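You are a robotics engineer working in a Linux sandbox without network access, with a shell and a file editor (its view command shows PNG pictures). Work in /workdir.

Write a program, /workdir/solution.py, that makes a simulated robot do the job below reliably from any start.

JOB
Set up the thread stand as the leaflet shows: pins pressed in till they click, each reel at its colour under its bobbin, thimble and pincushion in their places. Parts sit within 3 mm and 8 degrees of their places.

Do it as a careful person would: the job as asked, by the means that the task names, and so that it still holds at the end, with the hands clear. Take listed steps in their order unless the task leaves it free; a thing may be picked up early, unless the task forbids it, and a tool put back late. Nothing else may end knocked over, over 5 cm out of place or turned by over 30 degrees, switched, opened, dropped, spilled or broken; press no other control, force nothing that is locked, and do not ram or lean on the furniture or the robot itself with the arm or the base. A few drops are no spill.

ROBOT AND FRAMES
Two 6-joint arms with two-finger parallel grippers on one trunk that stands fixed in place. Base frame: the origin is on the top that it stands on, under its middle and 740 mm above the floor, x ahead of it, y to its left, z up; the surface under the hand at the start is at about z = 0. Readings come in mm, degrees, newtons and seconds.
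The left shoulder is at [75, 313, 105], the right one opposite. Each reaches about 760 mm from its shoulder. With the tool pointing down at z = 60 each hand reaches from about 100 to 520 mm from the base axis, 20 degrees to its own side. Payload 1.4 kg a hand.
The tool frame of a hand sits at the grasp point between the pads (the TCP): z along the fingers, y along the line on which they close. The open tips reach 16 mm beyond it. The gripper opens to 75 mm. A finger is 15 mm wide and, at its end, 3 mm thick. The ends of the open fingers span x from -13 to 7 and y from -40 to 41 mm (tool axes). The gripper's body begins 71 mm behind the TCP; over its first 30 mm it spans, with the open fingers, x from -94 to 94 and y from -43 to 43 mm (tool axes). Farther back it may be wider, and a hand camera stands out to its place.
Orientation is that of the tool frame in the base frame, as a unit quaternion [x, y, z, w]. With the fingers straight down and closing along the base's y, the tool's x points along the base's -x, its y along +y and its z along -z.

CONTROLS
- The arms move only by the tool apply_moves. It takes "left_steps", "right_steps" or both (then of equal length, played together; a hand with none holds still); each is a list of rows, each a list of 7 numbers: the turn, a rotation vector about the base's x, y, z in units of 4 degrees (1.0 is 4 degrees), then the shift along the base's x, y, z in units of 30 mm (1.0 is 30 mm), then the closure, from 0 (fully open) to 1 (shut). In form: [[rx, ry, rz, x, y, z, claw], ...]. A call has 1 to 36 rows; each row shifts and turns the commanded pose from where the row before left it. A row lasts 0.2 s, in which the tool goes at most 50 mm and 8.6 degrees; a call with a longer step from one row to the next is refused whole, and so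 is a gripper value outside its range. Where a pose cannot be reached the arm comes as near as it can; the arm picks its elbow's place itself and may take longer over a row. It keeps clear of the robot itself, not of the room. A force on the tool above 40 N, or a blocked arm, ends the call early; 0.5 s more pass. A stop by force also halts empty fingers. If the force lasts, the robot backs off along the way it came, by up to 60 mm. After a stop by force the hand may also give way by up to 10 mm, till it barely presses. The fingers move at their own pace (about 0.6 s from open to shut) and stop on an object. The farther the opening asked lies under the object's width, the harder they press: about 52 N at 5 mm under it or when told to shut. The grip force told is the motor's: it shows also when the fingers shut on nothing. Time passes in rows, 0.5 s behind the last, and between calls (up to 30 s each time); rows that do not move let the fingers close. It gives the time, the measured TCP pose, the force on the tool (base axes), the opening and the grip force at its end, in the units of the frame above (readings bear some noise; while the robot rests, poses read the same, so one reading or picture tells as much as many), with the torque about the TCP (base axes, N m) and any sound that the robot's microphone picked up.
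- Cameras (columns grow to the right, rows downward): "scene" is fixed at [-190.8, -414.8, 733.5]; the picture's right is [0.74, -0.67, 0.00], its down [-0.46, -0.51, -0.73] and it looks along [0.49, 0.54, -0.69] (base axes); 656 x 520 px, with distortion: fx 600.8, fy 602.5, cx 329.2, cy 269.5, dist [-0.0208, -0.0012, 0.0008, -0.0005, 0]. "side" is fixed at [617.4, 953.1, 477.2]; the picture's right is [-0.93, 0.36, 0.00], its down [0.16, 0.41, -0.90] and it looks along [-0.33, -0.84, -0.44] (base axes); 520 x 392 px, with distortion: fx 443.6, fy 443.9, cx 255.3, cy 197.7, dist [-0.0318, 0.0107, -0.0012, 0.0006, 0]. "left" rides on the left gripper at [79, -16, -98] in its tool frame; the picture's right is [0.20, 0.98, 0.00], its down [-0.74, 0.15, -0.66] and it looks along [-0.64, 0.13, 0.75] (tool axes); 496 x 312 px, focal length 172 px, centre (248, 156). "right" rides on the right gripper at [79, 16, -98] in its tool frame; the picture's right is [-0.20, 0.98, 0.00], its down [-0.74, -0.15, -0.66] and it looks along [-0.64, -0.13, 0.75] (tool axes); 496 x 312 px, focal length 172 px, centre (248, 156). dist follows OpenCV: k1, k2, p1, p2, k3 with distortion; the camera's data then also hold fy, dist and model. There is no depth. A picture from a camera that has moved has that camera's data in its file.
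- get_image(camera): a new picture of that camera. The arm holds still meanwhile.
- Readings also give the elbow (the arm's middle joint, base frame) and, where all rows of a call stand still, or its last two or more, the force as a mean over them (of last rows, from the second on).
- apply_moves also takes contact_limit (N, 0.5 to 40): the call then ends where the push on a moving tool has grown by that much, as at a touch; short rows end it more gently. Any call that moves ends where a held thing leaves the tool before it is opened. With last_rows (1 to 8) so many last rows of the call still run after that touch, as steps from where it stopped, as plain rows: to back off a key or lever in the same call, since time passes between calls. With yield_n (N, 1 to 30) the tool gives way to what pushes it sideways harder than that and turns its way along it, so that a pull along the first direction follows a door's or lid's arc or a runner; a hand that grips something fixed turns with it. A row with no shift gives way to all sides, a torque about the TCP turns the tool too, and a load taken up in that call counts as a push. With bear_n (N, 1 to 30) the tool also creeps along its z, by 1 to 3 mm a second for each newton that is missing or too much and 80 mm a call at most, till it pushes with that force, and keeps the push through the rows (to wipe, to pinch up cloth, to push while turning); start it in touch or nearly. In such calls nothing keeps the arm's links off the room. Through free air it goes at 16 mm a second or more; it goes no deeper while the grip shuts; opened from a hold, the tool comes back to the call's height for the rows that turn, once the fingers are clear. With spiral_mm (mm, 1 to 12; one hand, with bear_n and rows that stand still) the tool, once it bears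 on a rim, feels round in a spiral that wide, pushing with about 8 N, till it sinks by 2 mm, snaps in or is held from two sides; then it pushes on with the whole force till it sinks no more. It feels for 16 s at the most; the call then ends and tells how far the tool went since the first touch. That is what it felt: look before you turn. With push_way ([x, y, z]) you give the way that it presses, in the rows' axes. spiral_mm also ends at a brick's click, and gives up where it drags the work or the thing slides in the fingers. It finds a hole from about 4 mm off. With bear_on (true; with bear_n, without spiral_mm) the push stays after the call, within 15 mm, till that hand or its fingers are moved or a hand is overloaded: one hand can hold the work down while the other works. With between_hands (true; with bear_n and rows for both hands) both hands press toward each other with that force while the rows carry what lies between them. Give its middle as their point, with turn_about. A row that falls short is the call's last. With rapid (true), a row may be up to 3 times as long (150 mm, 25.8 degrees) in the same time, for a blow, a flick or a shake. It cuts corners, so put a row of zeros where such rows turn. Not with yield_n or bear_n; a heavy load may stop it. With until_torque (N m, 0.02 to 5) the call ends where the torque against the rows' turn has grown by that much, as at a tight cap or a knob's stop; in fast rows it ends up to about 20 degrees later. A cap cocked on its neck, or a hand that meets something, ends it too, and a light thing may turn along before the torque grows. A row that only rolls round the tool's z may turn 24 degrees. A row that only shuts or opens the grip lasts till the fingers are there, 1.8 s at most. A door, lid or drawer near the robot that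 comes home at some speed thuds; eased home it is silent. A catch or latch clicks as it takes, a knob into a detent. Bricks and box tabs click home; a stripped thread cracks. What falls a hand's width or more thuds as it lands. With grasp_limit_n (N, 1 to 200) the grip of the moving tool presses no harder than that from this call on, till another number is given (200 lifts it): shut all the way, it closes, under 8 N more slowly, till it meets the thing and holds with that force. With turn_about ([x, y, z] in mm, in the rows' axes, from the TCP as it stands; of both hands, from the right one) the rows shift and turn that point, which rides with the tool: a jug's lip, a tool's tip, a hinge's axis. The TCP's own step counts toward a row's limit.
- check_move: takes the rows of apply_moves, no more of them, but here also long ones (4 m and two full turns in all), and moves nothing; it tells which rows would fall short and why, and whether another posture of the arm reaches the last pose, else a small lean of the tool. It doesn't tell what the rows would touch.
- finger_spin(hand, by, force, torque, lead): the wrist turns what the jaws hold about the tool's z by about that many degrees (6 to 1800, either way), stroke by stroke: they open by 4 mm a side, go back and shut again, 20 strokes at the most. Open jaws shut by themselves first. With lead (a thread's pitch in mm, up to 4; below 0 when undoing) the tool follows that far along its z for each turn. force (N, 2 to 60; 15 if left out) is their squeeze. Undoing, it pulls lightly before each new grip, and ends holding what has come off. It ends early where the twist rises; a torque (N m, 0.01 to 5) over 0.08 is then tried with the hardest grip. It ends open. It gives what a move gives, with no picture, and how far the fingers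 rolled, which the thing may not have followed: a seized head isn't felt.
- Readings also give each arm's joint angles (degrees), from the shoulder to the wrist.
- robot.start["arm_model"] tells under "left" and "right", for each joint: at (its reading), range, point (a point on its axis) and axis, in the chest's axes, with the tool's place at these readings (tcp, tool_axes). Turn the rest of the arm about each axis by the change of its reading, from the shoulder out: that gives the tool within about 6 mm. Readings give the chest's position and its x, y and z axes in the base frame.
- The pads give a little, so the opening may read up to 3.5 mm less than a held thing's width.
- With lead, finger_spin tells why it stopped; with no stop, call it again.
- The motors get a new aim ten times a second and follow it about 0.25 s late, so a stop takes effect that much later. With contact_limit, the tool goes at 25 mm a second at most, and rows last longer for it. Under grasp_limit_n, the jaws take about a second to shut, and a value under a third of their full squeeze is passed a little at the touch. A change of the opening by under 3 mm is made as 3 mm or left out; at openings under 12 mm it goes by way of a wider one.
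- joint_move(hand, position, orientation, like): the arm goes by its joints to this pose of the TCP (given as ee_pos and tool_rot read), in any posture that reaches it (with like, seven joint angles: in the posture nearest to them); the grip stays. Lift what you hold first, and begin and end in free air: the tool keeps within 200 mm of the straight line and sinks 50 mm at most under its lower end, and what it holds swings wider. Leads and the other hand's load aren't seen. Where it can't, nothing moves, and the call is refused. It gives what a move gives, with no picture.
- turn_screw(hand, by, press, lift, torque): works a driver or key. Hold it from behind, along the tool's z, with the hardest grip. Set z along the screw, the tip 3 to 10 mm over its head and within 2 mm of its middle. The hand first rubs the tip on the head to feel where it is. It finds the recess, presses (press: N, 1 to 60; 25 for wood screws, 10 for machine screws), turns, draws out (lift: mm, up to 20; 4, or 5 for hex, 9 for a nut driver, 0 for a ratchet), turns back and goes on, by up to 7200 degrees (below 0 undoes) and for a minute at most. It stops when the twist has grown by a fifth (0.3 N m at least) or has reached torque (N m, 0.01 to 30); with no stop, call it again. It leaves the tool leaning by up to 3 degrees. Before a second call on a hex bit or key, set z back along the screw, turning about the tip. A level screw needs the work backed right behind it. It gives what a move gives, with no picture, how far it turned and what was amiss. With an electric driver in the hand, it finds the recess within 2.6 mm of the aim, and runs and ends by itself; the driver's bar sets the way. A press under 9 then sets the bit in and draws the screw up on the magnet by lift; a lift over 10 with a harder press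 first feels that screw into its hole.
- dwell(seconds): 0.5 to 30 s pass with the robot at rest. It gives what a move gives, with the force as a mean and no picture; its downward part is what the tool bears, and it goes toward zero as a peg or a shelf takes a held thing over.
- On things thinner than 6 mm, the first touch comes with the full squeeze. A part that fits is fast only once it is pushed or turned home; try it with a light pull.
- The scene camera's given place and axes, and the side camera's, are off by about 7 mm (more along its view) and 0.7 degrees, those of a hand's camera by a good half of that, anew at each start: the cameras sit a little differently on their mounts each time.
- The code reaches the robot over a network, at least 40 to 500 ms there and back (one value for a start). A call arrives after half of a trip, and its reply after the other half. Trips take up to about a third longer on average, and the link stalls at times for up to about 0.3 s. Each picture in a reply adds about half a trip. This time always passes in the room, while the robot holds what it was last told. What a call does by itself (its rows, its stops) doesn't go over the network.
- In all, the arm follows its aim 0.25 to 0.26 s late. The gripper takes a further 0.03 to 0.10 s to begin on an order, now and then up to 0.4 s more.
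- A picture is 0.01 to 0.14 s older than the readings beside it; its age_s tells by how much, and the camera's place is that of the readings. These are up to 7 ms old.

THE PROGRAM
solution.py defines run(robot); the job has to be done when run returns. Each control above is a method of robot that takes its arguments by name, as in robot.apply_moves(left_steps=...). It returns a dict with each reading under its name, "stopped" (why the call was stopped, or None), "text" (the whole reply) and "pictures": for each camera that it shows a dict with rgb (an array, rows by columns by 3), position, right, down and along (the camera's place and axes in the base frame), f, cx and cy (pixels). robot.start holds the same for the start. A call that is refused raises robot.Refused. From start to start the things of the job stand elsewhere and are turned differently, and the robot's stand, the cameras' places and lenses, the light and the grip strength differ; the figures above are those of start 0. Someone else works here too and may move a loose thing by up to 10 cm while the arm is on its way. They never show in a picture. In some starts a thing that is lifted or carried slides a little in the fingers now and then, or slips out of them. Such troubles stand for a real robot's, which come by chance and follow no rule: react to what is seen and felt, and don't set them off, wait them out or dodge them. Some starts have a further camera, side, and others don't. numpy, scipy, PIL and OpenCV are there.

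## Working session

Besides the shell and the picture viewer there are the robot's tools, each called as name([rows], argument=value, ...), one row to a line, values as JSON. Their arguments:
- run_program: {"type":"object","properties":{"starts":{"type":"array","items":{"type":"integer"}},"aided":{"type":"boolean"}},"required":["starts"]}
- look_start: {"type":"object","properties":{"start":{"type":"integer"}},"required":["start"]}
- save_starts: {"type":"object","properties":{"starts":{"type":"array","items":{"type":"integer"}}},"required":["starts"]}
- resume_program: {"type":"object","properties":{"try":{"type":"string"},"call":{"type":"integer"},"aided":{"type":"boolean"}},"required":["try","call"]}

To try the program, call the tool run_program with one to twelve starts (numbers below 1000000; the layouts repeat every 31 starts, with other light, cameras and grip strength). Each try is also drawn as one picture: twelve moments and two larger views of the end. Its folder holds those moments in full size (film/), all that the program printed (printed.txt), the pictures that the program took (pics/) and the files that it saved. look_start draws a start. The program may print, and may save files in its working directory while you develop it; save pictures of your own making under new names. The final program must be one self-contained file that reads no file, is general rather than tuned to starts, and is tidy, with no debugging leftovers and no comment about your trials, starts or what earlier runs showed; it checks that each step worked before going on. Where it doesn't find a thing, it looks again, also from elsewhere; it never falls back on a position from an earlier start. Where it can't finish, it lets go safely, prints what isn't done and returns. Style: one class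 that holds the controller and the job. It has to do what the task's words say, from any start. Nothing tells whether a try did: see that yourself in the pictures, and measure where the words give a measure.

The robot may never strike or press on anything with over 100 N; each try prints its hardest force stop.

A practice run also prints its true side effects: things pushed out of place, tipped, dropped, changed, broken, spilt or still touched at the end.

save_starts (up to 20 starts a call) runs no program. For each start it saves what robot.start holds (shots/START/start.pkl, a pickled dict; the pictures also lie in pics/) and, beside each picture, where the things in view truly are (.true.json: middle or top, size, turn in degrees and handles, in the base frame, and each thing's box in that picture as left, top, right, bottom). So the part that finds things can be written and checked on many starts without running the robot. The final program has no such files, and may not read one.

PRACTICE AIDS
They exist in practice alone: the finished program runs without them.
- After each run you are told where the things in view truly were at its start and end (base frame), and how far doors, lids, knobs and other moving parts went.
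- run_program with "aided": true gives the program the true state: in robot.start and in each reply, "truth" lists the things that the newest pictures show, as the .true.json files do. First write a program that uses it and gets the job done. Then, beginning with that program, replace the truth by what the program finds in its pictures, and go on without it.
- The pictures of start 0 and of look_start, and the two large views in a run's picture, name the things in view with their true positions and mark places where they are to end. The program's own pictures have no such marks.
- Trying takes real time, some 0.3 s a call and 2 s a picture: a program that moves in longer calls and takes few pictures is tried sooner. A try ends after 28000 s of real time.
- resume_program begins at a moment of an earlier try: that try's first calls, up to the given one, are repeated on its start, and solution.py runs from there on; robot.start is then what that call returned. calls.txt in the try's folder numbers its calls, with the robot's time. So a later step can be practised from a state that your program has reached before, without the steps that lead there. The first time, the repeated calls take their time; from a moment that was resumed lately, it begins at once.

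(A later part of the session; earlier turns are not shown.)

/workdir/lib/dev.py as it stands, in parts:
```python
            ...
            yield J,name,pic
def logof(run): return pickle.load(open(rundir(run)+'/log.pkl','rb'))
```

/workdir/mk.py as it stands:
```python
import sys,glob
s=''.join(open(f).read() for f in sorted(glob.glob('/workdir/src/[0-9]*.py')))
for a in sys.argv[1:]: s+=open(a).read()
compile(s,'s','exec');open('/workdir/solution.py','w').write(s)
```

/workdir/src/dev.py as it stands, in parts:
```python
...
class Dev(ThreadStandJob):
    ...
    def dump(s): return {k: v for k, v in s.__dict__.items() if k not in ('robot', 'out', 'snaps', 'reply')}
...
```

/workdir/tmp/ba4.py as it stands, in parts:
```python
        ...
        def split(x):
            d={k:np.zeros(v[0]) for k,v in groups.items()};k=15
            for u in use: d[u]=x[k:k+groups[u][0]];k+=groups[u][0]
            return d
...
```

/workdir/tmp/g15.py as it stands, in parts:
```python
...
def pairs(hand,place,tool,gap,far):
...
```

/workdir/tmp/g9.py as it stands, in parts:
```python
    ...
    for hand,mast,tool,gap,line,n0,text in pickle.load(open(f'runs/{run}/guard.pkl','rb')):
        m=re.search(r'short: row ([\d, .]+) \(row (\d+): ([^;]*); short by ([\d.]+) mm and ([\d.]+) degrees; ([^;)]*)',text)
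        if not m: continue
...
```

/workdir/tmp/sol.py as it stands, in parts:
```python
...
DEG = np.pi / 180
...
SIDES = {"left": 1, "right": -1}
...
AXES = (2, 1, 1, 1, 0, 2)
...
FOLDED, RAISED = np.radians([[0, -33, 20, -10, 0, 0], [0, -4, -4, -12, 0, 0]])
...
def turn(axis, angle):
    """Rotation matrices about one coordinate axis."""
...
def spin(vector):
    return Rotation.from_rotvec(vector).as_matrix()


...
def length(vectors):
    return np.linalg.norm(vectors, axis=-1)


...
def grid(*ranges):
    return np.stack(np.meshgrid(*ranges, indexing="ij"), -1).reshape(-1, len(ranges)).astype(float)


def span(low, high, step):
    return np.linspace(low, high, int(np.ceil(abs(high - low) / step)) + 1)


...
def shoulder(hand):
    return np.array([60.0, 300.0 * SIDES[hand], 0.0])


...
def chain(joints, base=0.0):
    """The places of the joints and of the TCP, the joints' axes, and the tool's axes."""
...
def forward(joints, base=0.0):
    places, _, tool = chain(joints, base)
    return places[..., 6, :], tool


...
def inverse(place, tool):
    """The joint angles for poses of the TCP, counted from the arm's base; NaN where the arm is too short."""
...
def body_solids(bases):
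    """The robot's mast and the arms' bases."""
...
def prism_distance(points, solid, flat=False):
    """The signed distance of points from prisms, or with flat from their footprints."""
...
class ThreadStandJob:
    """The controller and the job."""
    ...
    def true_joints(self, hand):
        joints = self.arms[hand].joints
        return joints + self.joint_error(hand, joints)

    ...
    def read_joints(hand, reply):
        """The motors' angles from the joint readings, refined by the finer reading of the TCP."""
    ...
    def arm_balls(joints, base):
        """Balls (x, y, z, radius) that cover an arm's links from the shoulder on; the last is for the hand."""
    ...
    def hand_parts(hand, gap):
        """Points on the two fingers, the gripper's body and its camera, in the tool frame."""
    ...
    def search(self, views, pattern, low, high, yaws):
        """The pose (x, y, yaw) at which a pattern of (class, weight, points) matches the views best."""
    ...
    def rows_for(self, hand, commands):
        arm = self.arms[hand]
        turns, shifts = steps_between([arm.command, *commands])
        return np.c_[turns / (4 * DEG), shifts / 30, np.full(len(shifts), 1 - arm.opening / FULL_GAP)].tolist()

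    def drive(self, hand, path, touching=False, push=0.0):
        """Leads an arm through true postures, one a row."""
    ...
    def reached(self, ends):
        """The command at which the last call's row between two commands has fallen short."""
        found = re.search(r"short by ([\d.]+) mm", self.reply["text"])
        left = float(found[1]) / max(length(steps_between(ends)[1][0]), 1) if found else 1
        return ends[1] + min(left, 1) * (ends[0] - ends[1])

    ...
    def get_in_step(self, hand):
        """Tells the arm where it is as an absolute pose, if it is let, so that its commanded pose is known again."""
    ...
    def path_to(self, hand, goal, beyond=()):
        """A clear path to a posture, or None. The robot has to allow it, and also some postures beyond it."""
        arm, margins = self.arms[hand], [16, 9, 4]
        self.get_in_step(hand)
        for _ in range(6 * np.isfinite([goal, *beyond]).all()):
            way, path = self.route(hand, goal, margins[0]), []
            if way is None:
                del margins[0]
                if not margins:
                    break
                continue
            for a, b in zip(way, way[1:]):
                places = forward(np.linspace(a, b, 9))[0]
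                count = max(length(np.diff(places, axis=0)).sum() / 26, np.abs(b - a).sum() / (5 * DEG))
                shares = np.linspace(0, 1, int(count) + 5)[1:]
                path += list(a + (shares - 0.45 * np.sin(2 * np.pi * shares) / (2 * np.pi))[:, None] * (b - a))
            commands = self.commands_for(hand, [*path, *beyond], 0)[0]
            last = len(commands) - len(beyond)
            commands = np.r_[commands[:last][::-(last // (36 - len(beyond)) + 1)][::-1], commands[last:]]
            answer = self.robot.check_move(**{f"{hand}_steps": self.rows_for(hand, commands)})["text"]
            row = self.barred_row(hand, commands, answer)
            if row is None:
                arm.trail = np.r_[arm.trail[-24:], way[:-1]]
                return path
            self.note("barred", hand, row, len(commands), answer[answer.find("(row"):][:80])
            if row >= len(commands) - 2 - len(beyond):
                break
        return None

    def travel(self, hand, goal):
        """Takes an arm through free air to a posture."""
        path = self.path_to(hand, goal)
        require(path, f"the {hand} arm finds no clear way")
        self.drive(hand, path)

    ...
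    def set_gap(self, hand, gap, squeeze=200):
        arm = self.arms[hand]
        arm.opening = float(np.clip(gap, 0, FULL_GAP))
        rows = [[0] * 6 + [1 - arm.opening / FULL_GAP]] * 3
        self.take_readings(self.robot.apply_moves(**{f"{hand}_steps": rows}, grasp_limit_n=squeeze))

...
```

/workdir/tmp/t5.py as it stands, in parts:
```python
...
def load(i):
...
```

View /workdir/tmp/a.png

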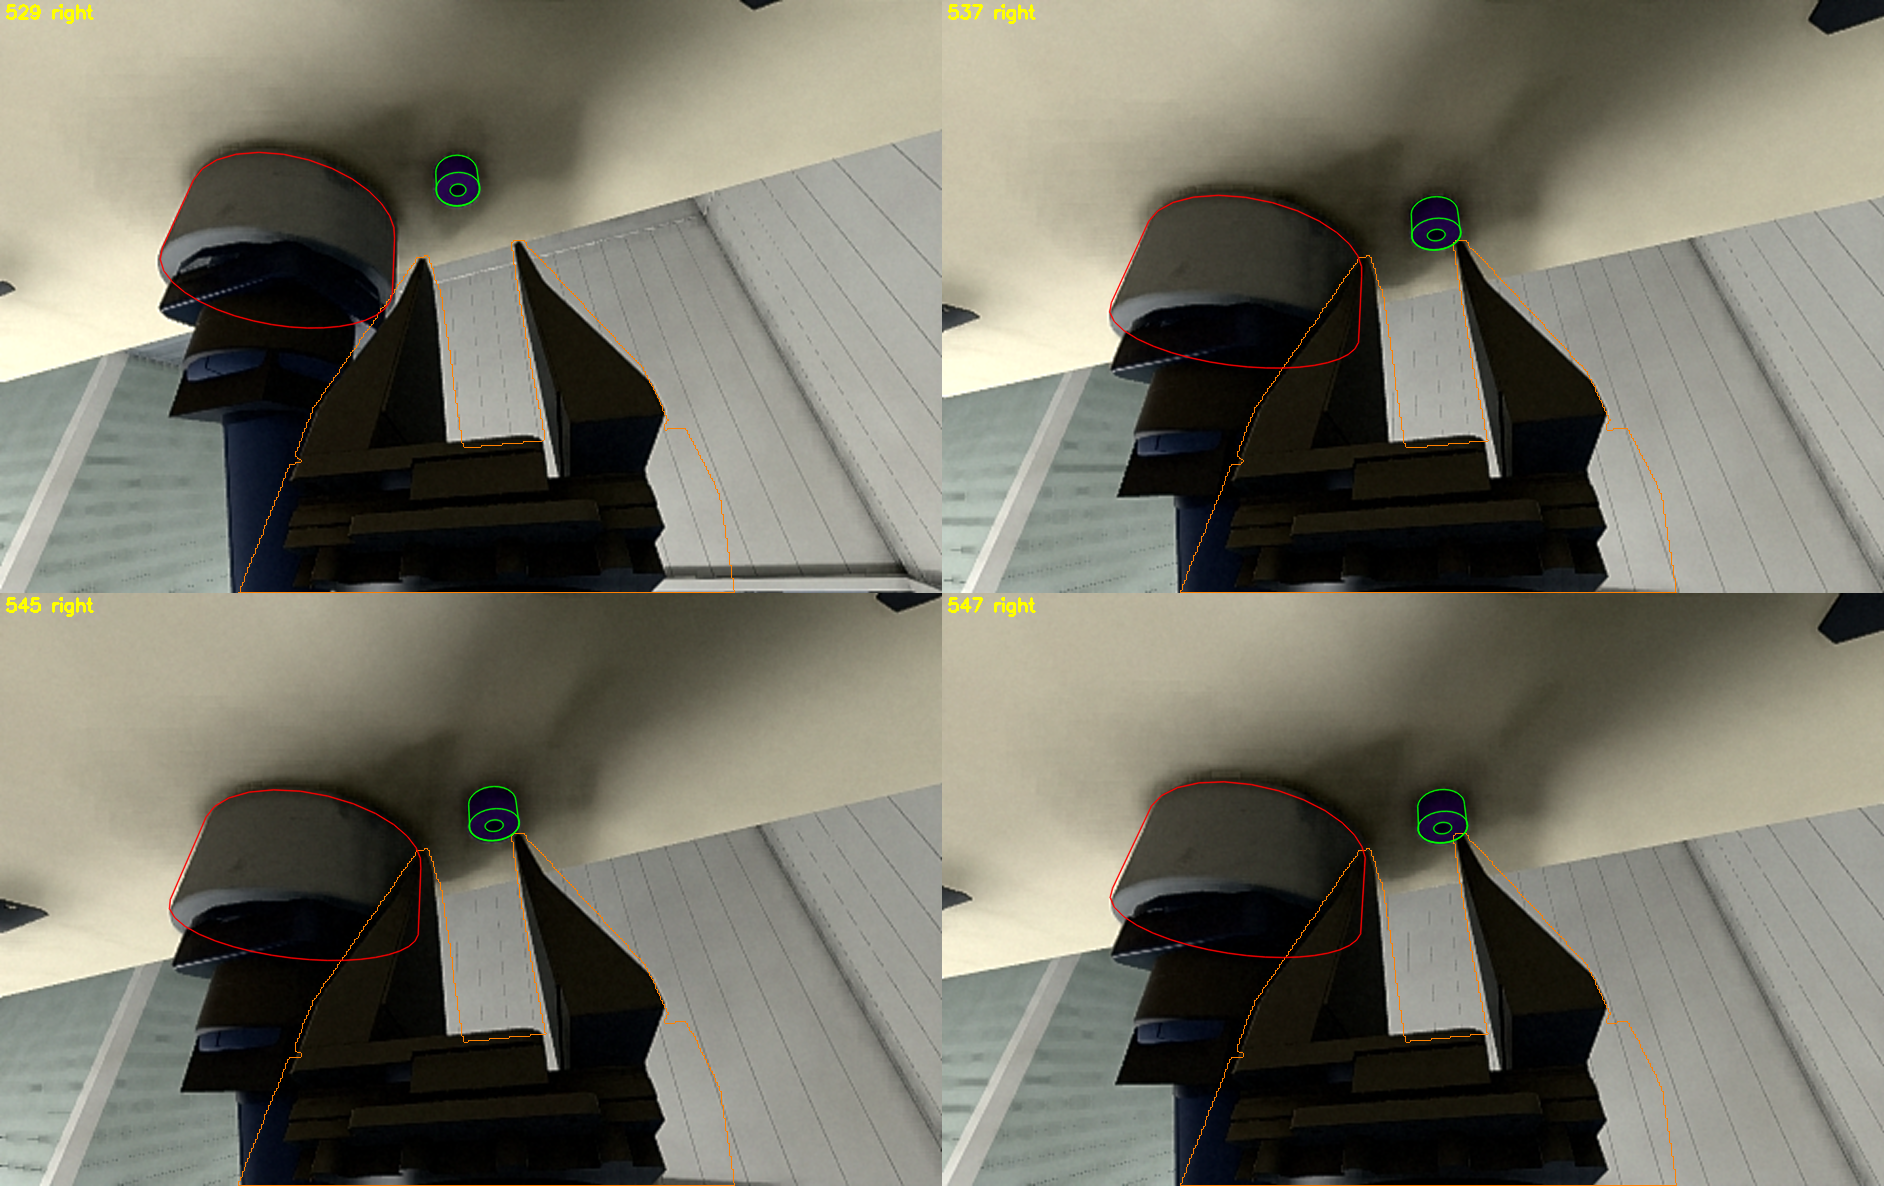

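```bash
cd /workdir && grep -E "^(528|537|545|549) " runs/027_start100/calls.txt | cut -c1-100; python -c "
import cv2,numpy as np,glob
fs=sorted(glob.glob('runs/027_start100/film/*'))
a=cv2.imread(fs[6]);b=cv2.imread(fs[11]);print(a.shape)
cv2.imwrite('tmp/a.png',np.concatenate([a,b],1))"
```

```text
528 890.3 s apply_moves
537 898.3 s get_image
545 906.1 s get_image
549 911.9 s apply_moves
(400, 640, 3)
```

```bash
cd /workdir && python -c "
import cv2,numpy as np,glob
fs=sorted(glob.glob('runs/027_start100/film/*'))
a=cv2.imread(fs[8]);b=cv2.imread(fs[11]);c=cv2.imread('runs/027_start100/pics/000_scene.png')
im=np.concatenate([a,b],1);im=cv2.resize(im,None,fx=1.5,fy=1.5,interpolation=cv2.INTER_CUBIC)
cv2.imwrite('tmp/a.png',im)"
```

```text
(no output)
```

View /workdir/tmp/a.png

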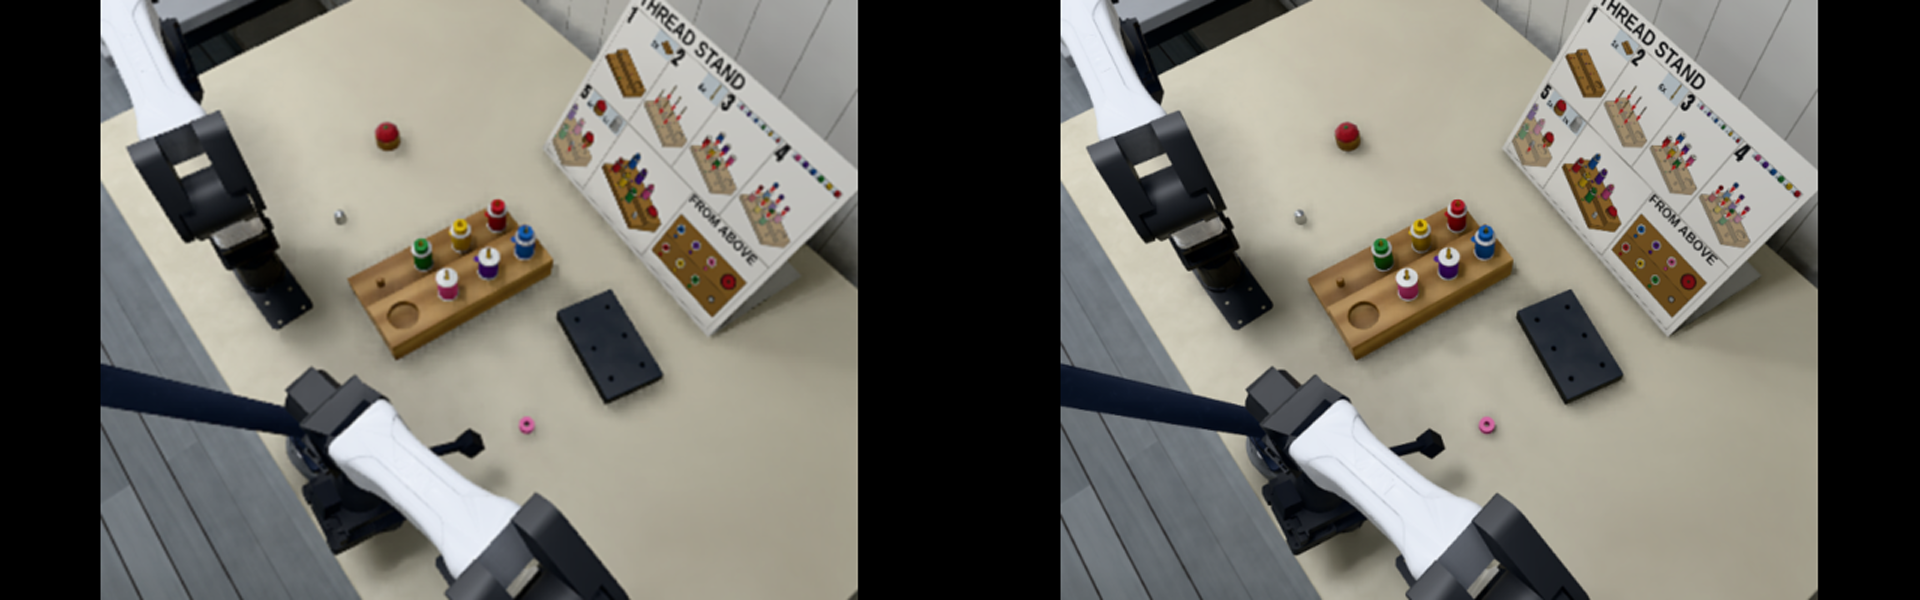

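```bash
cd /workdir && python tmp/g15.py 027_100 | cut -c1-170 | head -24; cat > tmp/b2.py <<'E'
import sys;sys.path[:0]=['/workdir/lib','/workdir/tmp']
from dev import *
log,st=logof(sys.argv[1]);a,b=map(int,sys.argv[2:4]);cmd={}
for n,name,k,r in log:
    if name=='joint_move': cmd[k['hand']]=[np.array(k['position']),Rotation.from_quat(k['orientation']).as_matrix()]
    for h in SIDES:
        rows=k.get(h+'_steps')
        if rows is not None and name=='apply_moves':
            p,R=cmd[h]
            for row in np.array(rows): p=p+row[3:6]*30;R=spin(row[:3]*4*DEG)@R
            cmd[h]=[p,R]
            if a<=n<=b:
                q=ThreadStandJob.read_joints(h,r);print(n,q/DEG,(inverse(p-shoulder(h),R)-q)/DEG,r[h+'_ft_force'],r[h+'_moment'])
E
python tmp/b2.py 027_100 527 549
```

```text
027_100
  550 r 36 28 18 21 [  41. -164.   63.] [97, -7, 38, -12, 15, 76] fing/base:34 fing/upper:44 body/mast:48
  556 r 36 29 15 13 [  38. -166.   60.] [96, -9, 40, -14, 17, 72] fing/base:31 fing/upper:40 body/upper:44
  562 r 36 31 32  5 [  40. -164.   61.] [95, -11, 41, -14, 17, 79] fing/base:32 fing/upper:40 body/upper:43
  563 r 36 29 30 28 [  39. -164.   62.] [96, -4, 37, -11, 17, 78] fing/base:34 body/mast:44 fing/upper:46
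  640 r 36 27 28 27 [  40. -164.   62.] [96, -5, 37, -11, 16, 77] fing/base:33 body/mast:45 fore/mast:46
527 [ 95.93 -14.74  39.69 -25.96  18.27  72.34] [ 0.55 -0.13  0.69 -0.44 -0.69 -0.56] [0.2, 0.6, 0.0] [-0.04, 0.04, 0.03]
528 [ 96.67 -14.73  39.86 -26.45  18.33  71.55] [ 0.41 -0.14  0.81 -0.43 -0.75 -0.4 ] [0.9, -0.3, -0.2] [-0.04, 0.03, -0.02]
530 [ 96.82 -12.53  45.29 -36.72  17.41  71.09] [ 0.72  1.46  1.27  0.74 -0.45  0.07] [0.1, -0.8, 1.5] [0.05, 0.04, -0.02]
531 [ 96.77 -12.33  45.19 -36.14  17.12  71.92] [ 1.05  2.24  1.08  2.38 -0.13  0.48] [1.3, -1.8, 0.3] [0.09, 0.04, -0.03]
532 [ 96.72 -12.46  45.52 -36.9   17.21  70.39] [ 1.57  0.21  2.07  2.41 -0.23 -0.55] [1.6, 0.7, 0.8] [0.09, 0.01, 0.01]
533 [ 96.82 -12.37  45.54 -36.77  17.02  71.18] [ 1.84  2.44  1.5   3.48 -0.03  0.19] [1.3, -0.7, 1.6] [0.12, 0.04, -0.01]
534 [ 96.85 -12.28  45.41 -36.3   16.87  71.19] [2.35 2.76 1.63 3.81 0.12 0.17] [3.4, -0.8, 1.6] [0.16, 0.03, 0.0]
535 [ 96.71 -12.61  45.84 -37.24  17.09  69.09] [ 2.96  0.91  2.42  4.04 -0.11 -0.28] [3.8, 1.3, 1.3] [0.14, 0.0, 0.0]
536 [ 96.91 -12.1   45.77 -37.03  16.81  69.81] [2.87 2.53 2.05 4.8  0.17 0.48] [3.4, -1.2, 1.8] [0.12, -0.02, -0.04]
538 [ 96.84 -12.15  45.7  -36.77  17.    71.41] [3.06 2.68 2.5  5.41 0.51 0.54] [3.5, -0.8, 2.1] [0.19, -0.01, -0.04]
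539 [ 96.87 -11.79  45.42 -35.97  16.92  71.46] [3.38 2.95 2.53 5.87 0.5  0.46] [3.4, -0.3, 0.4] [0.23, 0.02, -0.02]
540 [ 96.73 -12.54  45.78 -36.78  17.12  70.52] [ 3.82  1.49  3.25  6.05  0.22 -0.89] [5.1, 1.3, 1.8] [0.22, -0.01, -0.02]
541 [ 96.88 -11.87  45.68 -36.42  16.87  71.22] [3.68 3.12 2.84 6.83 0.48 0.06] [3.8, -0.7, 2.4] [0.24, 0.04, -0.02]
542 [ 96.9  -11.77  45.44 -35.79  16.84  71.08] [4.26 3.33 2.99 7.04 0.45 0.21] [4.8, -1.2, 2.6] [0.22, 0.02, -0.04]
543 [ 96.81 -12.59  45.7  -36.25  17.01  69.49] [ 4.69  2.09  3.65  6.98  0.25 -0.17] [6.2, 1.3, 2.6] [0.24, 0.02, 0.04]
544 [ 96.59 -12.54  45.76 -38.22  17.83  68.3 ] [ 5.07  2.04  4.25  8.48 -0.57 -0.26] [0.5, 0.6, -0.5] [0.02, 0.02, -0.01]
546 [ 96.67 -12.42  45.54 -37.81  17.22  71.27] [12.89  8.06  9.   11.8   1.02 -2.53] [1.7, 0.2, 0.0] [0.02, 0.07, 0.01]
549 [ 94.39 -13.69  41.33 -17.74  17.09  77.79] [-0.66 -0.42 -0.64  0.59  0.67  1.13] [-0.8, 0.8, 0.2] [0.03, -0.01, -0.03]
```

```bash
cd /workdir && python - <<'E'
import sys;sys.path[:0]=['/workdir/lib','/workdir/tmp']
from dev import *
log,st=logof('027_100')
for n,name,k,r in log:
    if n in (543,544,550,564): print(n,r['text'][:900].replace('\n',' / '));print()
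E
```

```text
543 time_s: 904.5 / left_ee_pos: [104.1, 441.2, 200.0] / left_tool_rot: [-0.637, 0.753, 0.086, 0.14] / left_ft_force: [0.6, 1.2, 0.3] / left_moment: [0.0, -0.02, 0.01] / left_finger_gap: 32.2 / left_grip_force: 0.1 / left_joint angles: [-75.5, -30.9, 0.0, 108.9, 83.2, 88.8, 5.1] / left_elbow: [31.0, 187.8, 331.9] / right_ee_pos: [27.3, -104.0, 33.6] / right_tool_rot: [0.982, -0.114, -0.15, 0.009] / right_ft_force: [6.2, 1.3, 2.6] / right_moment: [0.24, 0.02, 0.04] / right_finger_gap: 36.8 / right_grip_force: 0.1 / right_joint angles: [96.8, -12.6, 0.0, 135.7, 53.7, 73.0, -69.5] / right_elbow: [63.9, -336.9, 363.0] / right joints allow a turn about the tool's z of: [10.0, -40.0] / the right forearm leant on something, up to 26 N / chest position: [-0.0, 0.2, 104.9] / chest axes: [[1.0, 0.0, 0.0], [0.0, 1.0, 0.0], [0.0, 0.0, 1.0]]

544 time_s: 906.0 / left_ee_pos: [103.9, 441.3, 200.0] / left_tool_rot: [-0.636, 0.754, 0.087, 0.139] / left_ft_force: [0.6, -0.6, 0.2] / left_moment: [-0.03, 0.01, 0.03] / left_finger_gap: 32.2 / left_grip_force: 0.0 / left_joint angles: [-75.5, -30.9, 0.0, 108.9, 83.2, 88.9, 5.1] / left_elbow: [31.0, 187.8, 331.9] / right_ee_pos: [24.5, -97.1, 33.4] / right_tool_rot: [0.979, -0.123, -0.161, -0.004] / right_ft_force: [0.5, 0.6, -0.5] / right_moment: [0.02, 0.02, -0.01] / right_finger_gap: 36.8 / right_grip_force: 0.1 / right_joint angles: [96.6, -12.5, 0.0, 135.8, 51.8, 72.2, -68.3] / right_elbow: [63.9, -336.9, 363.0] / right joints allow a turn about the tool's z of: [10.0, -40.0] / the right forearm leant on something, up to 26 N / chest position: [-0.0, 0.2, 104.9] / chest axes: [[1.0, 0.0, 0.0], [0.0, 1.0, 0.0], [0.0, 0.0, 1.0]] / stops so far: 1 / stopped in row 2 (right hand): the arm was blocked (forearm on the robot's body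);

550 right hand would fall short: row 1, 2, 3, 4, 16, 17, 18, 19, 20, 21, 22, 23, 24, 25, 26, 27, 28, 29 (row 1: the arm would meet the robot's body; short by 21.0 mm and 6.0 degrees; another posture of the arm reaches the last pose)

564 right hand would fall short: row 2, 3, 4, 5, 6, 7, 8, 9 (row 2: the arm would meet the robot's body; short by 21.0 mm and 7.0 degrees; another posture of the arm reaches the last pose)
```

```bash
cd /workdir && cat > tmp/b3.py <<'E'
import sys;sys.path[:0]=['/workdir/lib','/workdir/tmp']
from dev import *
import collections
known=re.compile(r'^(time_s|left_|right_|chest|stops so far|(left|right) joints allow)')
for d in sorted(glob.glob('runs/'+sys.argv[1]+'*')):
    if not os.path.exists(d+'/log.pkl'): continue
    try: log=pickle.load(open(d+'/log.pkl','rb'))[0]
    except Exception as e: print(d,'bad');continue
    c=collections.OrderedDict()
    for n,name,k,r in log:
        if name in('check_move','get_image'): continue
        for l in r['text'].split('\n'):
            if l and not known.match(l) and 'heard' not in l[:8] and 'as near as' not in l:
                c.setdefault(re.sub(r'[-\d.]+','#',l)[:70],[]).append((n,re.findall(r'[\d.]+',l)[-1:]))
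    if c: print(d[5:],' || '.join('%s x%d %s'%(k,len(v),[(a,*b) for a,b in v[:4]]) for k,v in c.items())[:420])
E
python tmp/b3.py 02
```

```text
020_start67 left hand out of reach, approached as far as the arm can: row # (row # x1 [(632, '1.0')]
020_start71 right hand out of reach, approached as far as the arm can: row # (row  x1 [(501, '1.0')]
020_start82 stopped in row # (left hand): the held thing left the tool; the comman x1 [(444, '5')] || left hand out of reach, approached as far as the arm can: row # (row # x4 [(571, '1.0'), (710, '0.0'), (739, '0.0'), (775, '0.0')]
020_start87 stopped in row # (right hand): the force on the tool passed its limit  x1 [(249, '40')] || left hand out of reach, approached as far as the arm can: row # (row # x2 [(473, '0.0'), (500, '1.0')]
022_start71 left hand out of reach, approached as far as the arm can: row # (row # x2 [(150, '0.0'), (242, '0.0')] || right hand out of reach, approached as far as the arm can: row # (row  x1 [(382, '0.0')]
022_start79 right hand out of reach, approached as far as the arm can: row # (row  x5 [(148, '1.0'), (242, '1.0'), (364, '2.0'), (410, '6.0')] || stopped (right hand): the arm was blocked (hand on the robot's body);  x2 [(365,), (411,)]
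022_start82 stopped in row # (left hand): the held thing left the tool; the comman x1 [(106, '5')]
024_start71 right hand out of reach, approached as far as the arm can: row # (row  x1 [(377, '0.0')]
024_start82 left hand out of reach, approached as far as the arm can: row # (row # x1 [(132, '0.0')]
025_start82 left hand out of reach, approached as far as the arm can: row # (row # x2 [(94, '0.0'), (169, '1.0')] || stopped in row # (left hand): the force on the tool passed its limit a x1 [(167, '40')]
025_start87 right hand out of reach, approached as far as the arm can: row # (row  x1 [(129, '0.0')]
026_start87 right hand out of reach, approached as far as the arm can: row # (row  x1 [(267, '1.0')]
027_start100 the right forearm leant on something, up to # N x17 [(530, '10'), (531, '11'), (532, '10'), (533, '12')] || stopped in row # (right hand): the arm was blocked (forearm on the rob x2 [(544, '2'), (546, '4')]
027_start97 left hand out of reach, approached as far as the arm can: row # (row # x1 [(324, '3.0')]
```

```bash
cd /workdir && cat > tmp/x_probe.py <<'E'

class Dev(Dev):
    def main(s):
        for hand in SIDES:
            s.get_in_step(hand)
            start = s.true_joints(hand)
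            s.drive(hand, np.linspace(start, start - [0, 22 * DEG, 0, 0, 0, 0], 9)[1:])
            s.travel(hand, FOLDED)
        rng = np.random.default_rng(1); out = []
        for hand, side in SIDES.items():
            arm = s.arms[hand]; s.set_gap(hand, 36); n = 0
            while n < 330:
                q = np.radians([0, rng.uniform(-45, 45), rng.uniform(-40, 70), rng.uniform(-110, -5), rng.uniform(-45, 45), rng.uniform(-100, 100)])
                pl = chain(q)[0]
                if not (130 < pl[3, 0] < 360 and pl[6, 2] > 10 and pl[4, 0] > 80 and abs(q[1:4].sum()) < 70 * DEG): continue
                qs = np.array([q + [-side * a * DEG, 0, 0, 0, 0, 0] for a in np.linspace(45, 125, 28)])
                path = np.r_[np.linspace(arm.command, qs[0], 9)[1:-1], qs]
                try: text = s.robot.check_move(**{f"{hand}_steps": s.rows_for(hand, path)})["text"]
                except s.robot.Refused as e: text = 'refused ' + str(e)
                out.append((hand, path, text)); n += 1
        pickle.dump(out, open('probe.pkl', 'wb'))
E
python mk.py src/dev.py tmp/x_probe.py
```

```text
(no output)
```

run_program(starts=[100])

```text
start 100: the program ran to its end; ended at 51 s after 670 calls; force stops 0; side effects: none; picture: runs/028_start100/film.png
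truly, at the start (base frame, mm): thread stand middle [282.0, 113.0, 24.0], turned 175.0 degrees; red cotton reel middle [555.0, 311.0, 21.0], turned -130.0 degrees; red wound bobbin middle [307.0, -140.0, 6.0], turned -87.0 degrees; yellow cotton reel middle [371.0, 234.0, 21.0], turned 73.0 degrees; yellow wound bobbin middle [240.0, -222.0, 6.0], turned -10.0 degrees; green cotton reel middle [348.0, 480.0, 21.0], turned 78.0 degrees; green wound bobbin middle [60.0, -121.0, 6.0], turned -14.0 degrees; blue cotton reel middle [191.0, 256.0, 21.0], turned -93.0 degrees; blue wound bobbin middle [263.0, -74.0, 6.0], turned -93.0 degrees; purple cotton reel middle [363.0, 325.0, 21.0], turned 106.0 degrees; purple wound bobbin middle [1.0, -90.0, 6.0], turned 144.0 degrees; pink cotton reel middle [401.0, 462.0, 21.0], turned -106.0 degrees; pink wound bobbin middle [229.0, -136.0, 6.0], turned -60.0 degrees; steel thimble middle [209.0, 311.0, 11.0], turned 73.0 degrees; red pincushion middle [359.0, 400.0, 19.0], turned -87.0 degrees; brass reel pin middle [384.0, -60.0, 48.0], turned -103.0 degrees
truly, at the end (base frame, mm): thread stand middle [282.0, 113.0, 24.0], turned 175.0 degrees; red cotton reel middle [555.0, 311.0, 21.0], turned -130.0 degrees; red wound bobbin middle [307.0, -140.0, 6.0], turned -87.0 degrees; yellow cotton reel middle [371.0, 234.0, 21.0], turned 73.0 degrees; yellow wound bobbin middle [240.0, -222.0, 6.0], turned -10.0 degrees; green cotton reel middle [348.0, 480.0, 21.0], turned 78.0 degrees; green wound bobbin middle [60.0, -121.0, 6.0], turned -14.0 degrees; blue cotton reel middle [191.0, 256.0, 21.0], turned -93.0 degrees; blue wound bobbin middle [263.0, -74.0, 6.0], turned -93.0 degrees; purple cotton reel middle [363.0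, 325.0, 21.0], turned 106.0 degrees; purple wound bobbin middle [1.0, -90.0, 6.0], turned 144.0 degrees; pink cotton reel middle [401.0, 462.0, 21.0], turned -106.0 degrees; pink wound bobbin middle [229.0, -136.0, 6.0], turned -60.0 degrees; steel thimble middle [209.0, 311.0, 11.0], turned 73.0 degrees; red pincushion middle [359.0, 400.0, 19.0], turned -87.0 degrees; brass reel pin middle [384.0, -60.0, 48.0], turned -103.0 degrees
```

```bash
cd /workdir && cat > tmp/b4.py <<'E'
import sys;sys.path[:0]=['/workdir/lib','/workdir/tmp']
from dev import *
import collections
D=pickle.load(open('runs/028_start100/probe.pkl','rb'))
print(collections.Counter(re.sub(r'[\d, .]+',' ',t)[:90] for _,_,t in D).most_common(6))
B=[]
for h,path,t in D:
    m=re.search(r'fall short: rows? ([\d, ]+)',t)
    if 'refused' in t: continue
    bad=[int(a)-1 for a in m[1].replace(',',' ').split()] if m else []
    if not bad or bad[0]<9 or 'body' not in t: continue
    i=bad[0];d=float(re.search(r'short by ([\d.]+)',t)[1]);L=length(forward(path[i])[0]-forward(path[i-1])[0])
    q=path[i]+min(d/L,1)*(path[i-1]-path[i]);B.append((h,q,d/L))
pickle.dump(B,open('tmp/bound.pkl','wb'));print(len(B))
so=body_solids([])
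for h,q,s in B[::9]:
    b=ThreadStandJob.arm_balls(q,shoulder(h));p,t=forward(q,shoulder(h));P=ThreadStandJob.hand_parts(h,36)
    d=prism_distance(b[:,None,:3],so).min(1)-b[:,3]
    print(h[0],(q/DEG).round().astype(int).tolist(),'%.1f'%s,'wr',b[11,:3].round(),'balls',d[9:15].round().astype(int).tolist(),'hand',[int(prism_distance((p+a@t.T)[:,None],so).min()) for a in P])
E
python tmp/b4.py | cut -c1-170
```

```text
[("left hand would fall short: row (row : the arm would meet the robot's body; short by mm an", 300), ("right hand would fall short: row (row : the arm would meet the rob
531
l [-87, -7, 51, -67, 4, -94] 0.9 wr [ 71.  94. 239.] balls [152, 115, 81, 66, 52, 30] hand [-2, 2, 0, 102]
l [-87, 6, 3, -27, 9, 72] 1.0 wr [ 78.   4. 392.] balls [123, 106, 102, 91, 88, 95] hand [59, 80, 77, -4]
l [-90, -11, 34, -89, -13, 9] 0.7 wr [ 58.  81. 321.] balls [156, 117, 84, 77, 55, 53] hand [77, 35, 21, 5]
l [-104, 20, 3, -80, 42, -47] 0.2 wr [-25. -48. 312.] balls [21, -6, -2, 13, 44, 93] hand [168, 138, 115, 84]
l [-75, 4, 26, -43, -6, 77] 0.7 wr [130.  29. 296.] balls [146, 129, 125, 122, 107, 92] hand [24, 39, 53, 0]
l [-100, 16, -5, -19, -8, -70] 0.5 wr [  2. -40. 370.] balls [52, 30, 31, 33, 21, 19] hand [51, 0, -5, 66]
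l [-83, 5, -5, -7, -10, 77] 0.2 wr [ 95.  12. 426.] balls [141, 130, 130, 129, 111, 100] hand [28, 34, 68, 1]
l [-97, 13, 22, -32, 40, -53] 0.4 wr [ 20. -12. 271.] balls [62, 28, 11, -23, -8, 19] hand [49, 3, -5, 88]
l [-108, -15, 31, -56, 45, -49] 0.9 wr [ -2. 105. 349.] balls [161, 112, 64, 26, 16, 18] hand [60, 15, -4, 89]
l [-72, -24, 57, -37, 4, 69] 0.9 wr [107. 156. 263.] balls [214, 181, 152, 146, 132, 125] hand [131, 79, 80, 93]
l [-91, -10, -4, -11, -15, 57] 0.4 wr [ 56. 104. 483.] balls [185, 158, 138, 134, 108, 87] hand [30, 3, 33, 79]
l [-93, 23, 23, -45, 33, -32] 0.7 wr [ 41. -34. 213.] balls [46, 22, 20, -5, -1, 7] hand [71, 14, -1, 52]
l [-107, 8, -39, -21, -8, -57] 0.2 wr [ -7.  74. 545.] balls [127, 105, 88, 72, 46, 31] hand [56, 4, -7, 83]
l [-86, 34, 27, -7, 9, 23] 1.3 wr [ 81. -39. 140.] balls [49, 36, 20, 0, 2, 22] hand [101, 52, 29, 66]
l [-94, 5, 50, -90, 33, -40] 0.5 wr [ 44.  68. 199.] balls [108, 70, 34, 2, -3, -3] hand [65, 11, -6, 56]
l [-92, 22, 37, -106, 40, -59] 1.1 wr [ 48.   5. 168.] balls [53, 25, 5, -18, -6, 35] hand [122, 83, 58, 72]
l [-102, 4, 26, -95, 35, 35] 0.9 wr [  3.  25. 298.] balls [85, 42, 8, -21, -2, 46] hand [100, 113, 80, 43]
l [-84, -31, 44, -80, 7, 84] 0.9 wr [ 75. 165. 335.] balls [229, 189, 153, 131, 111, 107] hand [79, 93, 82, 1]
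l [-93, -28, 51, -55, 13, 73] 0.7 wr [ 51. 156. 297.] balls [215, 169, 124, 104, 85, 74] hand [18, -1, 24, 64]
l [-107, -2, 5, -56, 31, 5] 1.0 wr [-16.  55. 419.] balls [117, 74, 38, -2, -1, 20] hand [78, 46, 29, 1]
l [-103, -19, 56, -47, -33, -52] 0.4 wr [ 22. 138. 257.] balls [182, 135, 88, 84, 69, 67] hand [47, 107, 40, 118]
l [-106, 18, -5, -48, -8, -84] 0.6 wr [-35. -41. 359.] balls [27, -2, -2, 13, 19, 49] hand [129, 80, 58, 95]
l [-105, -17, 19, -27, 8, -60] 0.9 wr [ 12. 114. 406.] balls [177, 133, 90, 73, 55, 44] hand [1, 14, 5, 112]
l [-103, -9, -27, -11, -7, 62] 0.6 wr [ 30. 164. 558.] balls [212, 191, 172, 152, 121, 97] hand [21, 0, 46, 101]
l [-106, 16, -8, -18, 42, -10] 0.5 wr [-34. -33. 380.] balls [37, 9, 2, -26, -9, 22] hand [92, 35, 20, 44]
l [-105, 14, 0, -57, 22, 38] 0.8 wr [-26. -25. 360.] balls [44, 9, -1, -6, 14, 54] hand [81, 105, 70, 34]
l [-100, -15, 32, -44, 20, -20] 0.3 wr [ 24.  99. 345.] balls [164, 118, 76, 50, 37, 34] hand [65, 3, -1, 94]
l [-95, 23, 20, -11, 24, 48] 1.0 wr [ 28. -41. 224.] balls [36, 14, 14, -14, -8, 0] hand [70, 12, 0, 29]
l [-105, -20, 37, -35, 25, 84] 0.8 wr [ 13. 125. 338.] balls [182, 133, 86, 69, 56, 54] hand [32, -1, 13, 65]
l [-108, 2, 3, -55, -5, -41] 0.7 wr [-27.  33. 405.] balls [94, 50, 14, 1, -15, 2] hand [79, 29, 8, 34]
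r [114, -24, 16, -53, -32, 73] 0.6 wr [  -2. -164.  437.] balls [215, 170, 128, 92, 62, 45] hand [2, 18, 6, 110]
r [109, -8, 19, -76, -24, 32] 0.5 wr [-16. -76. 377.] balls [132, 85, 40, 3, -16, 5] hand [43, 86, 18, 40]
r [107, -31, 37, -46, -24, -87] 1.0 wr [  20. -170.  363.] balls [226, 178, 130, 103, 80, 64] hand [0, 10, 15, 56]
r [90, 12, 40, -18, -16, 64] 0.9 wr [ 61. -26. 206.] balls [88, 56, 31, 26, 28, 51] hand [85, 50, 35, 127]
r [90, 8, 8, -18, -5, -95] 0.9 wr [ 61.   9. 357.] balls [103, 83, 77, 66, 57, 57] hand [15, -3, 31, 6]
r [103, 2, -18, -17, -5, -25] 0.6 wr [  6. -60. 495.] balls [131, 102, 79, 62, 46, 40] hand [3, 39, 0, 48]
r [101, -2, -14, -52, -19, -52] 1.1 wr [ 14. -72. 491.] balls [144, 113, 90, 61, 56, 72] hand [92, 94, 76, -5]
r [102, 4, 26, -98, 21, 6] 0.9 wr [  4. -24. 299.] balls [85, 42, 9, 10, 0, 26] hand [73, 97, 47, 1]
r [86, -8, 33, -39, 14, -2] 1.0 wr [ 74. -68. 316.] balls [151, 117, 91, 90, 67, 51] hand [-7, 15, 17, 91]
r [94, -20, 34, -61, 0, 53] 0.5 wr [  48. -116.  351.] balls [186, 144, 105, 85, 62, 49] hand [0, 58, 1, 104]
r [103, 19, 5, -31, -43, 87] 0.3 wr [-22.  46. 307.] balls [23, -5, -2, -20, -5, 23] hand [13, 70, 9, 86]
r [101, -11, 25, -80, 19, 22] 1.0 wr [ 16. -84. 365.] balls [151, 105, 64, 52, 21, 3] hand [6, 59, -9, 6]
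r [69, 8, 58, -30, -40, 63] 1.2 wr [ 136. -104.  165.] balls [158, 134, 104, 84, 106, 144] hand [196, 184, 165, 217]
r [64, 22, 16, -6, 40, -48] 0.6 wr [213.  14. 242.] balls [169, 173, 181, 175, 137, 104] hand [-1, 29, 68, 76]
r [103, 10, 10, -45, 17, -98] 0.4 wr [-12.  10. 337.] balls [60, 23, 4, 7, -9, 0] hand [70, 14, -3, 38]
r [107, -8, 19, -65, -11, 35] 0.2 wr [ -8. -73. 377.] balls [133, 86, 44, 14, -4, -6] hand [15, 70, 0, 35]
r [111, -3, -3, -61, -7, 15] 0.6 wr [-28. -75. 456.] balls [128, 87, 48, 19, -6, 1] hand [32, 68, 8, 4]
r [112, 1, -6, -65, -13, -25] 0.4 wr [-39. -55. 448.] balls [106, 65, 26, -5, -19, 9] hand [66, 66, 42, 9]
r [100, -27, 51, -53, 11, -47] 0.4 wr [  34. -154.  296.] balls [210, 161, 113, 100, 74, 54] hand [3, 24, 5, 102]
r [92, -3, 41, -58, -16, 13] 1.0 wr [ 50. -64. 263.] balls [127, 87, 54, 33, 25, 26] hand [-1, 59, -6, 64]
r [114, -5, -23, -18, -14, 79] 0.8 wr [ -15. -129.  535.] balls [170, 140, 111, 84, 56, 38] hand [-2, -1, 0, 104]
r [79, 7, 29, -89, 33, -32] 0.6 wr [115. -19. 271.] balls [128, 110, 101, 123, 105, 105] hand [83, 82, 79, 1]
r [110, -11, 15, -35, -41, -47] 1.0 wr [-15. -97. 407.] balls [152, 105, 60, 31, 16, 19] hand [4, 53, -4, 33]
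r [108, -4, -3, -61, 11, 65] 0.9 wr [-11. -75. 457.] balls [136, 97, 61, 43, 15, 9] hand [20, 49, -2, 64]
r [100, -16, 26, -65, -4, -35] 0.4 wr [  25. -103.  373.] balls [171, 126, 85, 61, 36, 27] hand [0, 25, -4, 20]
r [81, 5, 12, -36, 43, -51] 0.8 wr [106. -10. 355.] balls [135, 120, 117, 134, 104, 77] hand [23, 0, 38, 21]
r [104, -1, 29, -96, 20, 96] 0.2 wr [ -1. -48. 310.] balls [105, 58, 16, 10, -11, 1] hand [53, 66, 27, 74]
r [84, 17, 13, -20, 23, 97] 1.1 wr [ 98.  39. 284.] balls [97, 87, 94, 97, 70, 48] hand [-3, 0, 7, 93]
r [91, 18, 28, -39, -28, 85] 0.6 wr [ 57.  13. 220.] balls [67, 41, 31, 5, 8, 12] hand [17, 14, 7, 90]
```

```bash
cd /workdir && cat > tmp/b5.py <<'E'
import sys;sys.path[:0]=['/workdir/lib','/workdir/tmp']
from dev import *
from g15 import pairs
B=pickle.load(open('tmp/bound.pkl','rb'));far={h:FOLDED for h in SIDES};M=[]
for h,q,s in B:
    p,t=forward(q,shoulder(h));_,o=pairs(h,p,t,36,far);m=min(o.values());M.append(m)
    if m>12: print(h[0],(q/DEG).round().astype(int).tolist(),'%.1f'%s,p.round(),' '.join('%s/%s:%d'%(*k,v) for k,v in sorted(o.items(),key=lambda a:a[1])[:3]))
print(np.percentile(M,[5,25,50,75,90,95,99]))
E
python tmp/b5.py | cut -c1-150
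```

```text
l [-107, -12, 21, -13, -45, -68] 1.0 [-88. 122. 165.] body/mast:29 fing/mast:44 wrist/mast:45
l [-96, -3, 41, -22, -23, 54] 0.6 [-53. 160.  64.] body/mast:12 fing/mast:14 fore/mast:42
l [-100, -5, 31, -11, 31, 14] 0.5 [110. 146. 110.] cam/upper:24 wrist/mast:29 body/mast:36
l [-72, -24, 57, -37, 4, 69] 0.9 [ 77. 149.  20.] fing/base:26 body/upper:32 fing/upper:42
l [-95, 2, 41, -16, -37, 51] 1.0 [-79. 174.  92.] body/mast:26 fing/mast:31 fore/mast:32
l [-90, 10, 39, -14, 41, 52] 0.7 [142. 178.  54.] wrist/mast:18 cam/upper:29 fore/mast:34
l [-99, -11, 46, -34, 38, -44] 0.6 [156. 109.  87.] body/mast:42 fing/mast:43 wrist/mast:46
l [-103, -19, 56, -47, -33, -52] 0.4 [-42. 138.  24.] cam/base:28 cam/upper:38 body/mast:40
l [-90, 18, 36, -17, 8, -54] 0.9 [119. 167.  23.] wrist/mast:13 fing/base:13 fore/mast:25
l [-96, -5, 58, -63, 33, -58] 0.9 [161.  84.  15.] body/mast:17 fing/mast:18 wrist/mast:33
l [-97, -1, 38, -20, -8, -86] 0.4 [ 60. 126.  36.] body/mast:24 fing/mast:30 fore/mast:34
l [-51, -7, 41, -15, -4, 65] 0.9 [ 98. 170.  62.] fing/base:29 fing/upper:42 body/upper:44
l [-105, -9, 20, -14, 23, 79] 0.7 [ 24.  67. 132.] body/mast:14 fing/mast:18 wrist/mast:35
r [113, 0, -14, -5, -42, -13] 1.0 [ 50. -10. 282.] body/mast:16 wrist/mast:19 fing/mast:31
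r [90, 12, 40, -18, -16, 64] 0.9 [ 145. -167.   33.] wrist/mast:26 fing/base:26 fore/mast:30
r [52, 19, 46, -17, 39, -95] 0.5 [  35. -105.   38.] fing/base:25 body/base:30 body/upper:39
r [105, -13, 27, -18, -14, 21] 0.7 [  65. -104.  127.] fing/mast:24 body/mast:26 wrist/mast:47
r [103, -5, 21, -11, -27, -77] 0.4 [ 47. -80. 115.] body/mast:20 wrist/mast:21 fing/mast:28
r [94, 4, 43, -27, 19, -67] 0.5 [ -42. -149.   31.] body/mast:14 fing/mast:19 fore/mast:32
r [98, -6, 42, -25, 15, -84] 1.0 [ -50. -135.   54.] body/mast:28 fing/mast:29 wrist/mast:45
r [105, -10, 22, -9, -42, 82] 0.8 [146. -58. 205.] wrist/mast:39 body/mast:43 fing/mast:47
r [86, 24, 37, -11, 36, -63] 1.2 [ -60. -148.   58.] body/mast:17 wrist/mast:18 cam/mast:20
r [99, -4, 34, -14, -24, -100] 0.8 [  58. -112.   61.] body/mast:28 wrist/mast:31 fing/mast:31
[-18.73  -5.19  -1.92   1.52   5.26  10.26  28.43]
```

```bash
cd /workdir && cat > tmp/b6.py <<'E'
import sys;sys.path[:0]=['/workdir/lib','/workdir/tmp']
from dev import *
from g15 import pairs
B=pickle.load(open('tmp/bound.pkl','rb'));far={h:FOLDED for h in SIDES};M=[]
for h,q,s in B:
    p,t=forward(q,shoulder(h));_,o=pairs(h,p,t,36,far);M.append(min(v if 'mast' in k else v-22 for k,v in o.items()))
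M=np.array(M);Q=np.array([q for _,q,_ in B]);S=np.array([shoulder(h) for h,_,_ in B]);side=np.sign(S[:,1])
pl,_,_=chain(Q,S);fr=[np.eye(3)]
for j,a in enumerate(AXES): fr.append(fr[-1]@turn(a,Q[:,j]))
so=body_solids([]);print((M>8).sum())
for j in (2,3,4):
  res=[]
  for c in grid(span(-90,90,10),span(-40,40,10),span(-130,70,10)):
    o=pl[:,3 if j<4 else 4];d=prism_distance((o+fr[j+1]@c)[:,None],so).min(1)
    for r in (15,25,35):
        e=np.minimum(M,d-r);res.append((np.sum(np.minimum(np.maximum(e-3,0),25)**2)+np.sum(np.minimum(d-r+3,0)**2),*c,r))
  res.sort();print(j,np.array(res[:4]).round(),np.sum(np.minimum(np.maximum(M-3,0),25)**2))
E
python tmp/b6.py
```

```text
20
2 [[1361.   90.    0.  -10.   35.]
 [1434.   90.    0.  -20.   35.]
 [1647.   90.    0.    0.   35.]
 [1844.   90.    0.  -30.   35.]] 6418.326162716396
3 [[338.  80.   0. -60.  35.]
 [381.  90.   0. -50.  35.]
 [390.  70.   0. -70.  35.]
 [409.  80.   0. -50.  35.]] 6418.326162716396
4 [[451.  70.   0.   0.  35.]
 [495.  90.   0.   0.  25.]
 [597.  60.   0. -10.  35.]
 [677.  80.   0.   0.  35.]] 6418.326162716396
```

```bash
cd /workdir && cat >> tmp/b6.py <<'E'
res=[]
for c in grid(span(50,100,5),span(-10,10,10),span(-85,-40,5)):
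    d=prism_distance((pl[:,3]+fr[4]@c)[:,None],so).min(1)
    for r in (28,32,36,40,44,48):
        e=np.minimum(M,d-r);res.append((np.sum(np.minimum(np.maximum(e-1,0),25)**2)+np.sum(np.minimum(d-r+3,0)**2),*c,r))
res.sort();print(np.array(res[:8]).round())
for c,r in (([72,0,-66],42),([76,0,-62],40)):
  d=prism_distance((pl[:,3]+fr[4]@c)[:,None],so).min(1)-r;print(np.sort(d)[:30].round(),np.sort(np.minimum(M,d))[-12:].round())
E
python tmp/b6.py | tail -14
```

```text
4 [[451.  70.   0.   0.  35.]
 [495.  90.   0.   0.  25.]
 [597.  60.   0. -10.  35.]
 [677.  80.   0.   0.  35.]] 6418.326162716396
[[1060.   80.    0.  -60.   36.]
 [1062.   80.    0.  -70.   32.]
 [1081.   75.    0.  -75.   32.]
 [1086.   85.    0.  -55.   36.]
 [1086.   85.    0.  -70.   32.]
 [1087.   80.    0.  -75.   32.]
 [1095.   75.    0.  -65.   36.]
 [1097.   80.    0.  -65.   36.]]
[-15. -13. -13. -13. -12. -11. -10. -10. -10.  -9.  -9.  -9.  -9.  -9.  -9.  -8.  -8.  -8.  -8.  -8.  -7.  -7.  -7.  -7.  -7.  -7.  -7.  -7.  -7.  -6.] [6. 7. 7. 7. 7. 7. 7. 7. 7. 7. 7. 8.]
[-12. -11. -11. -10.  -9.  -9.  -8.  -8.  -7.  -7.  -7.  -7.  -7.  -6.  -6.  -6.  -6.  -6.  -6.  -6.  -6.  -6.  -5.  -5.  -5.  -5.  -5.  -5.  -4.  -4.] [6. 7. 7. 7. 7. 7. 7. 7. 7. 7. 7. 8.]
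```

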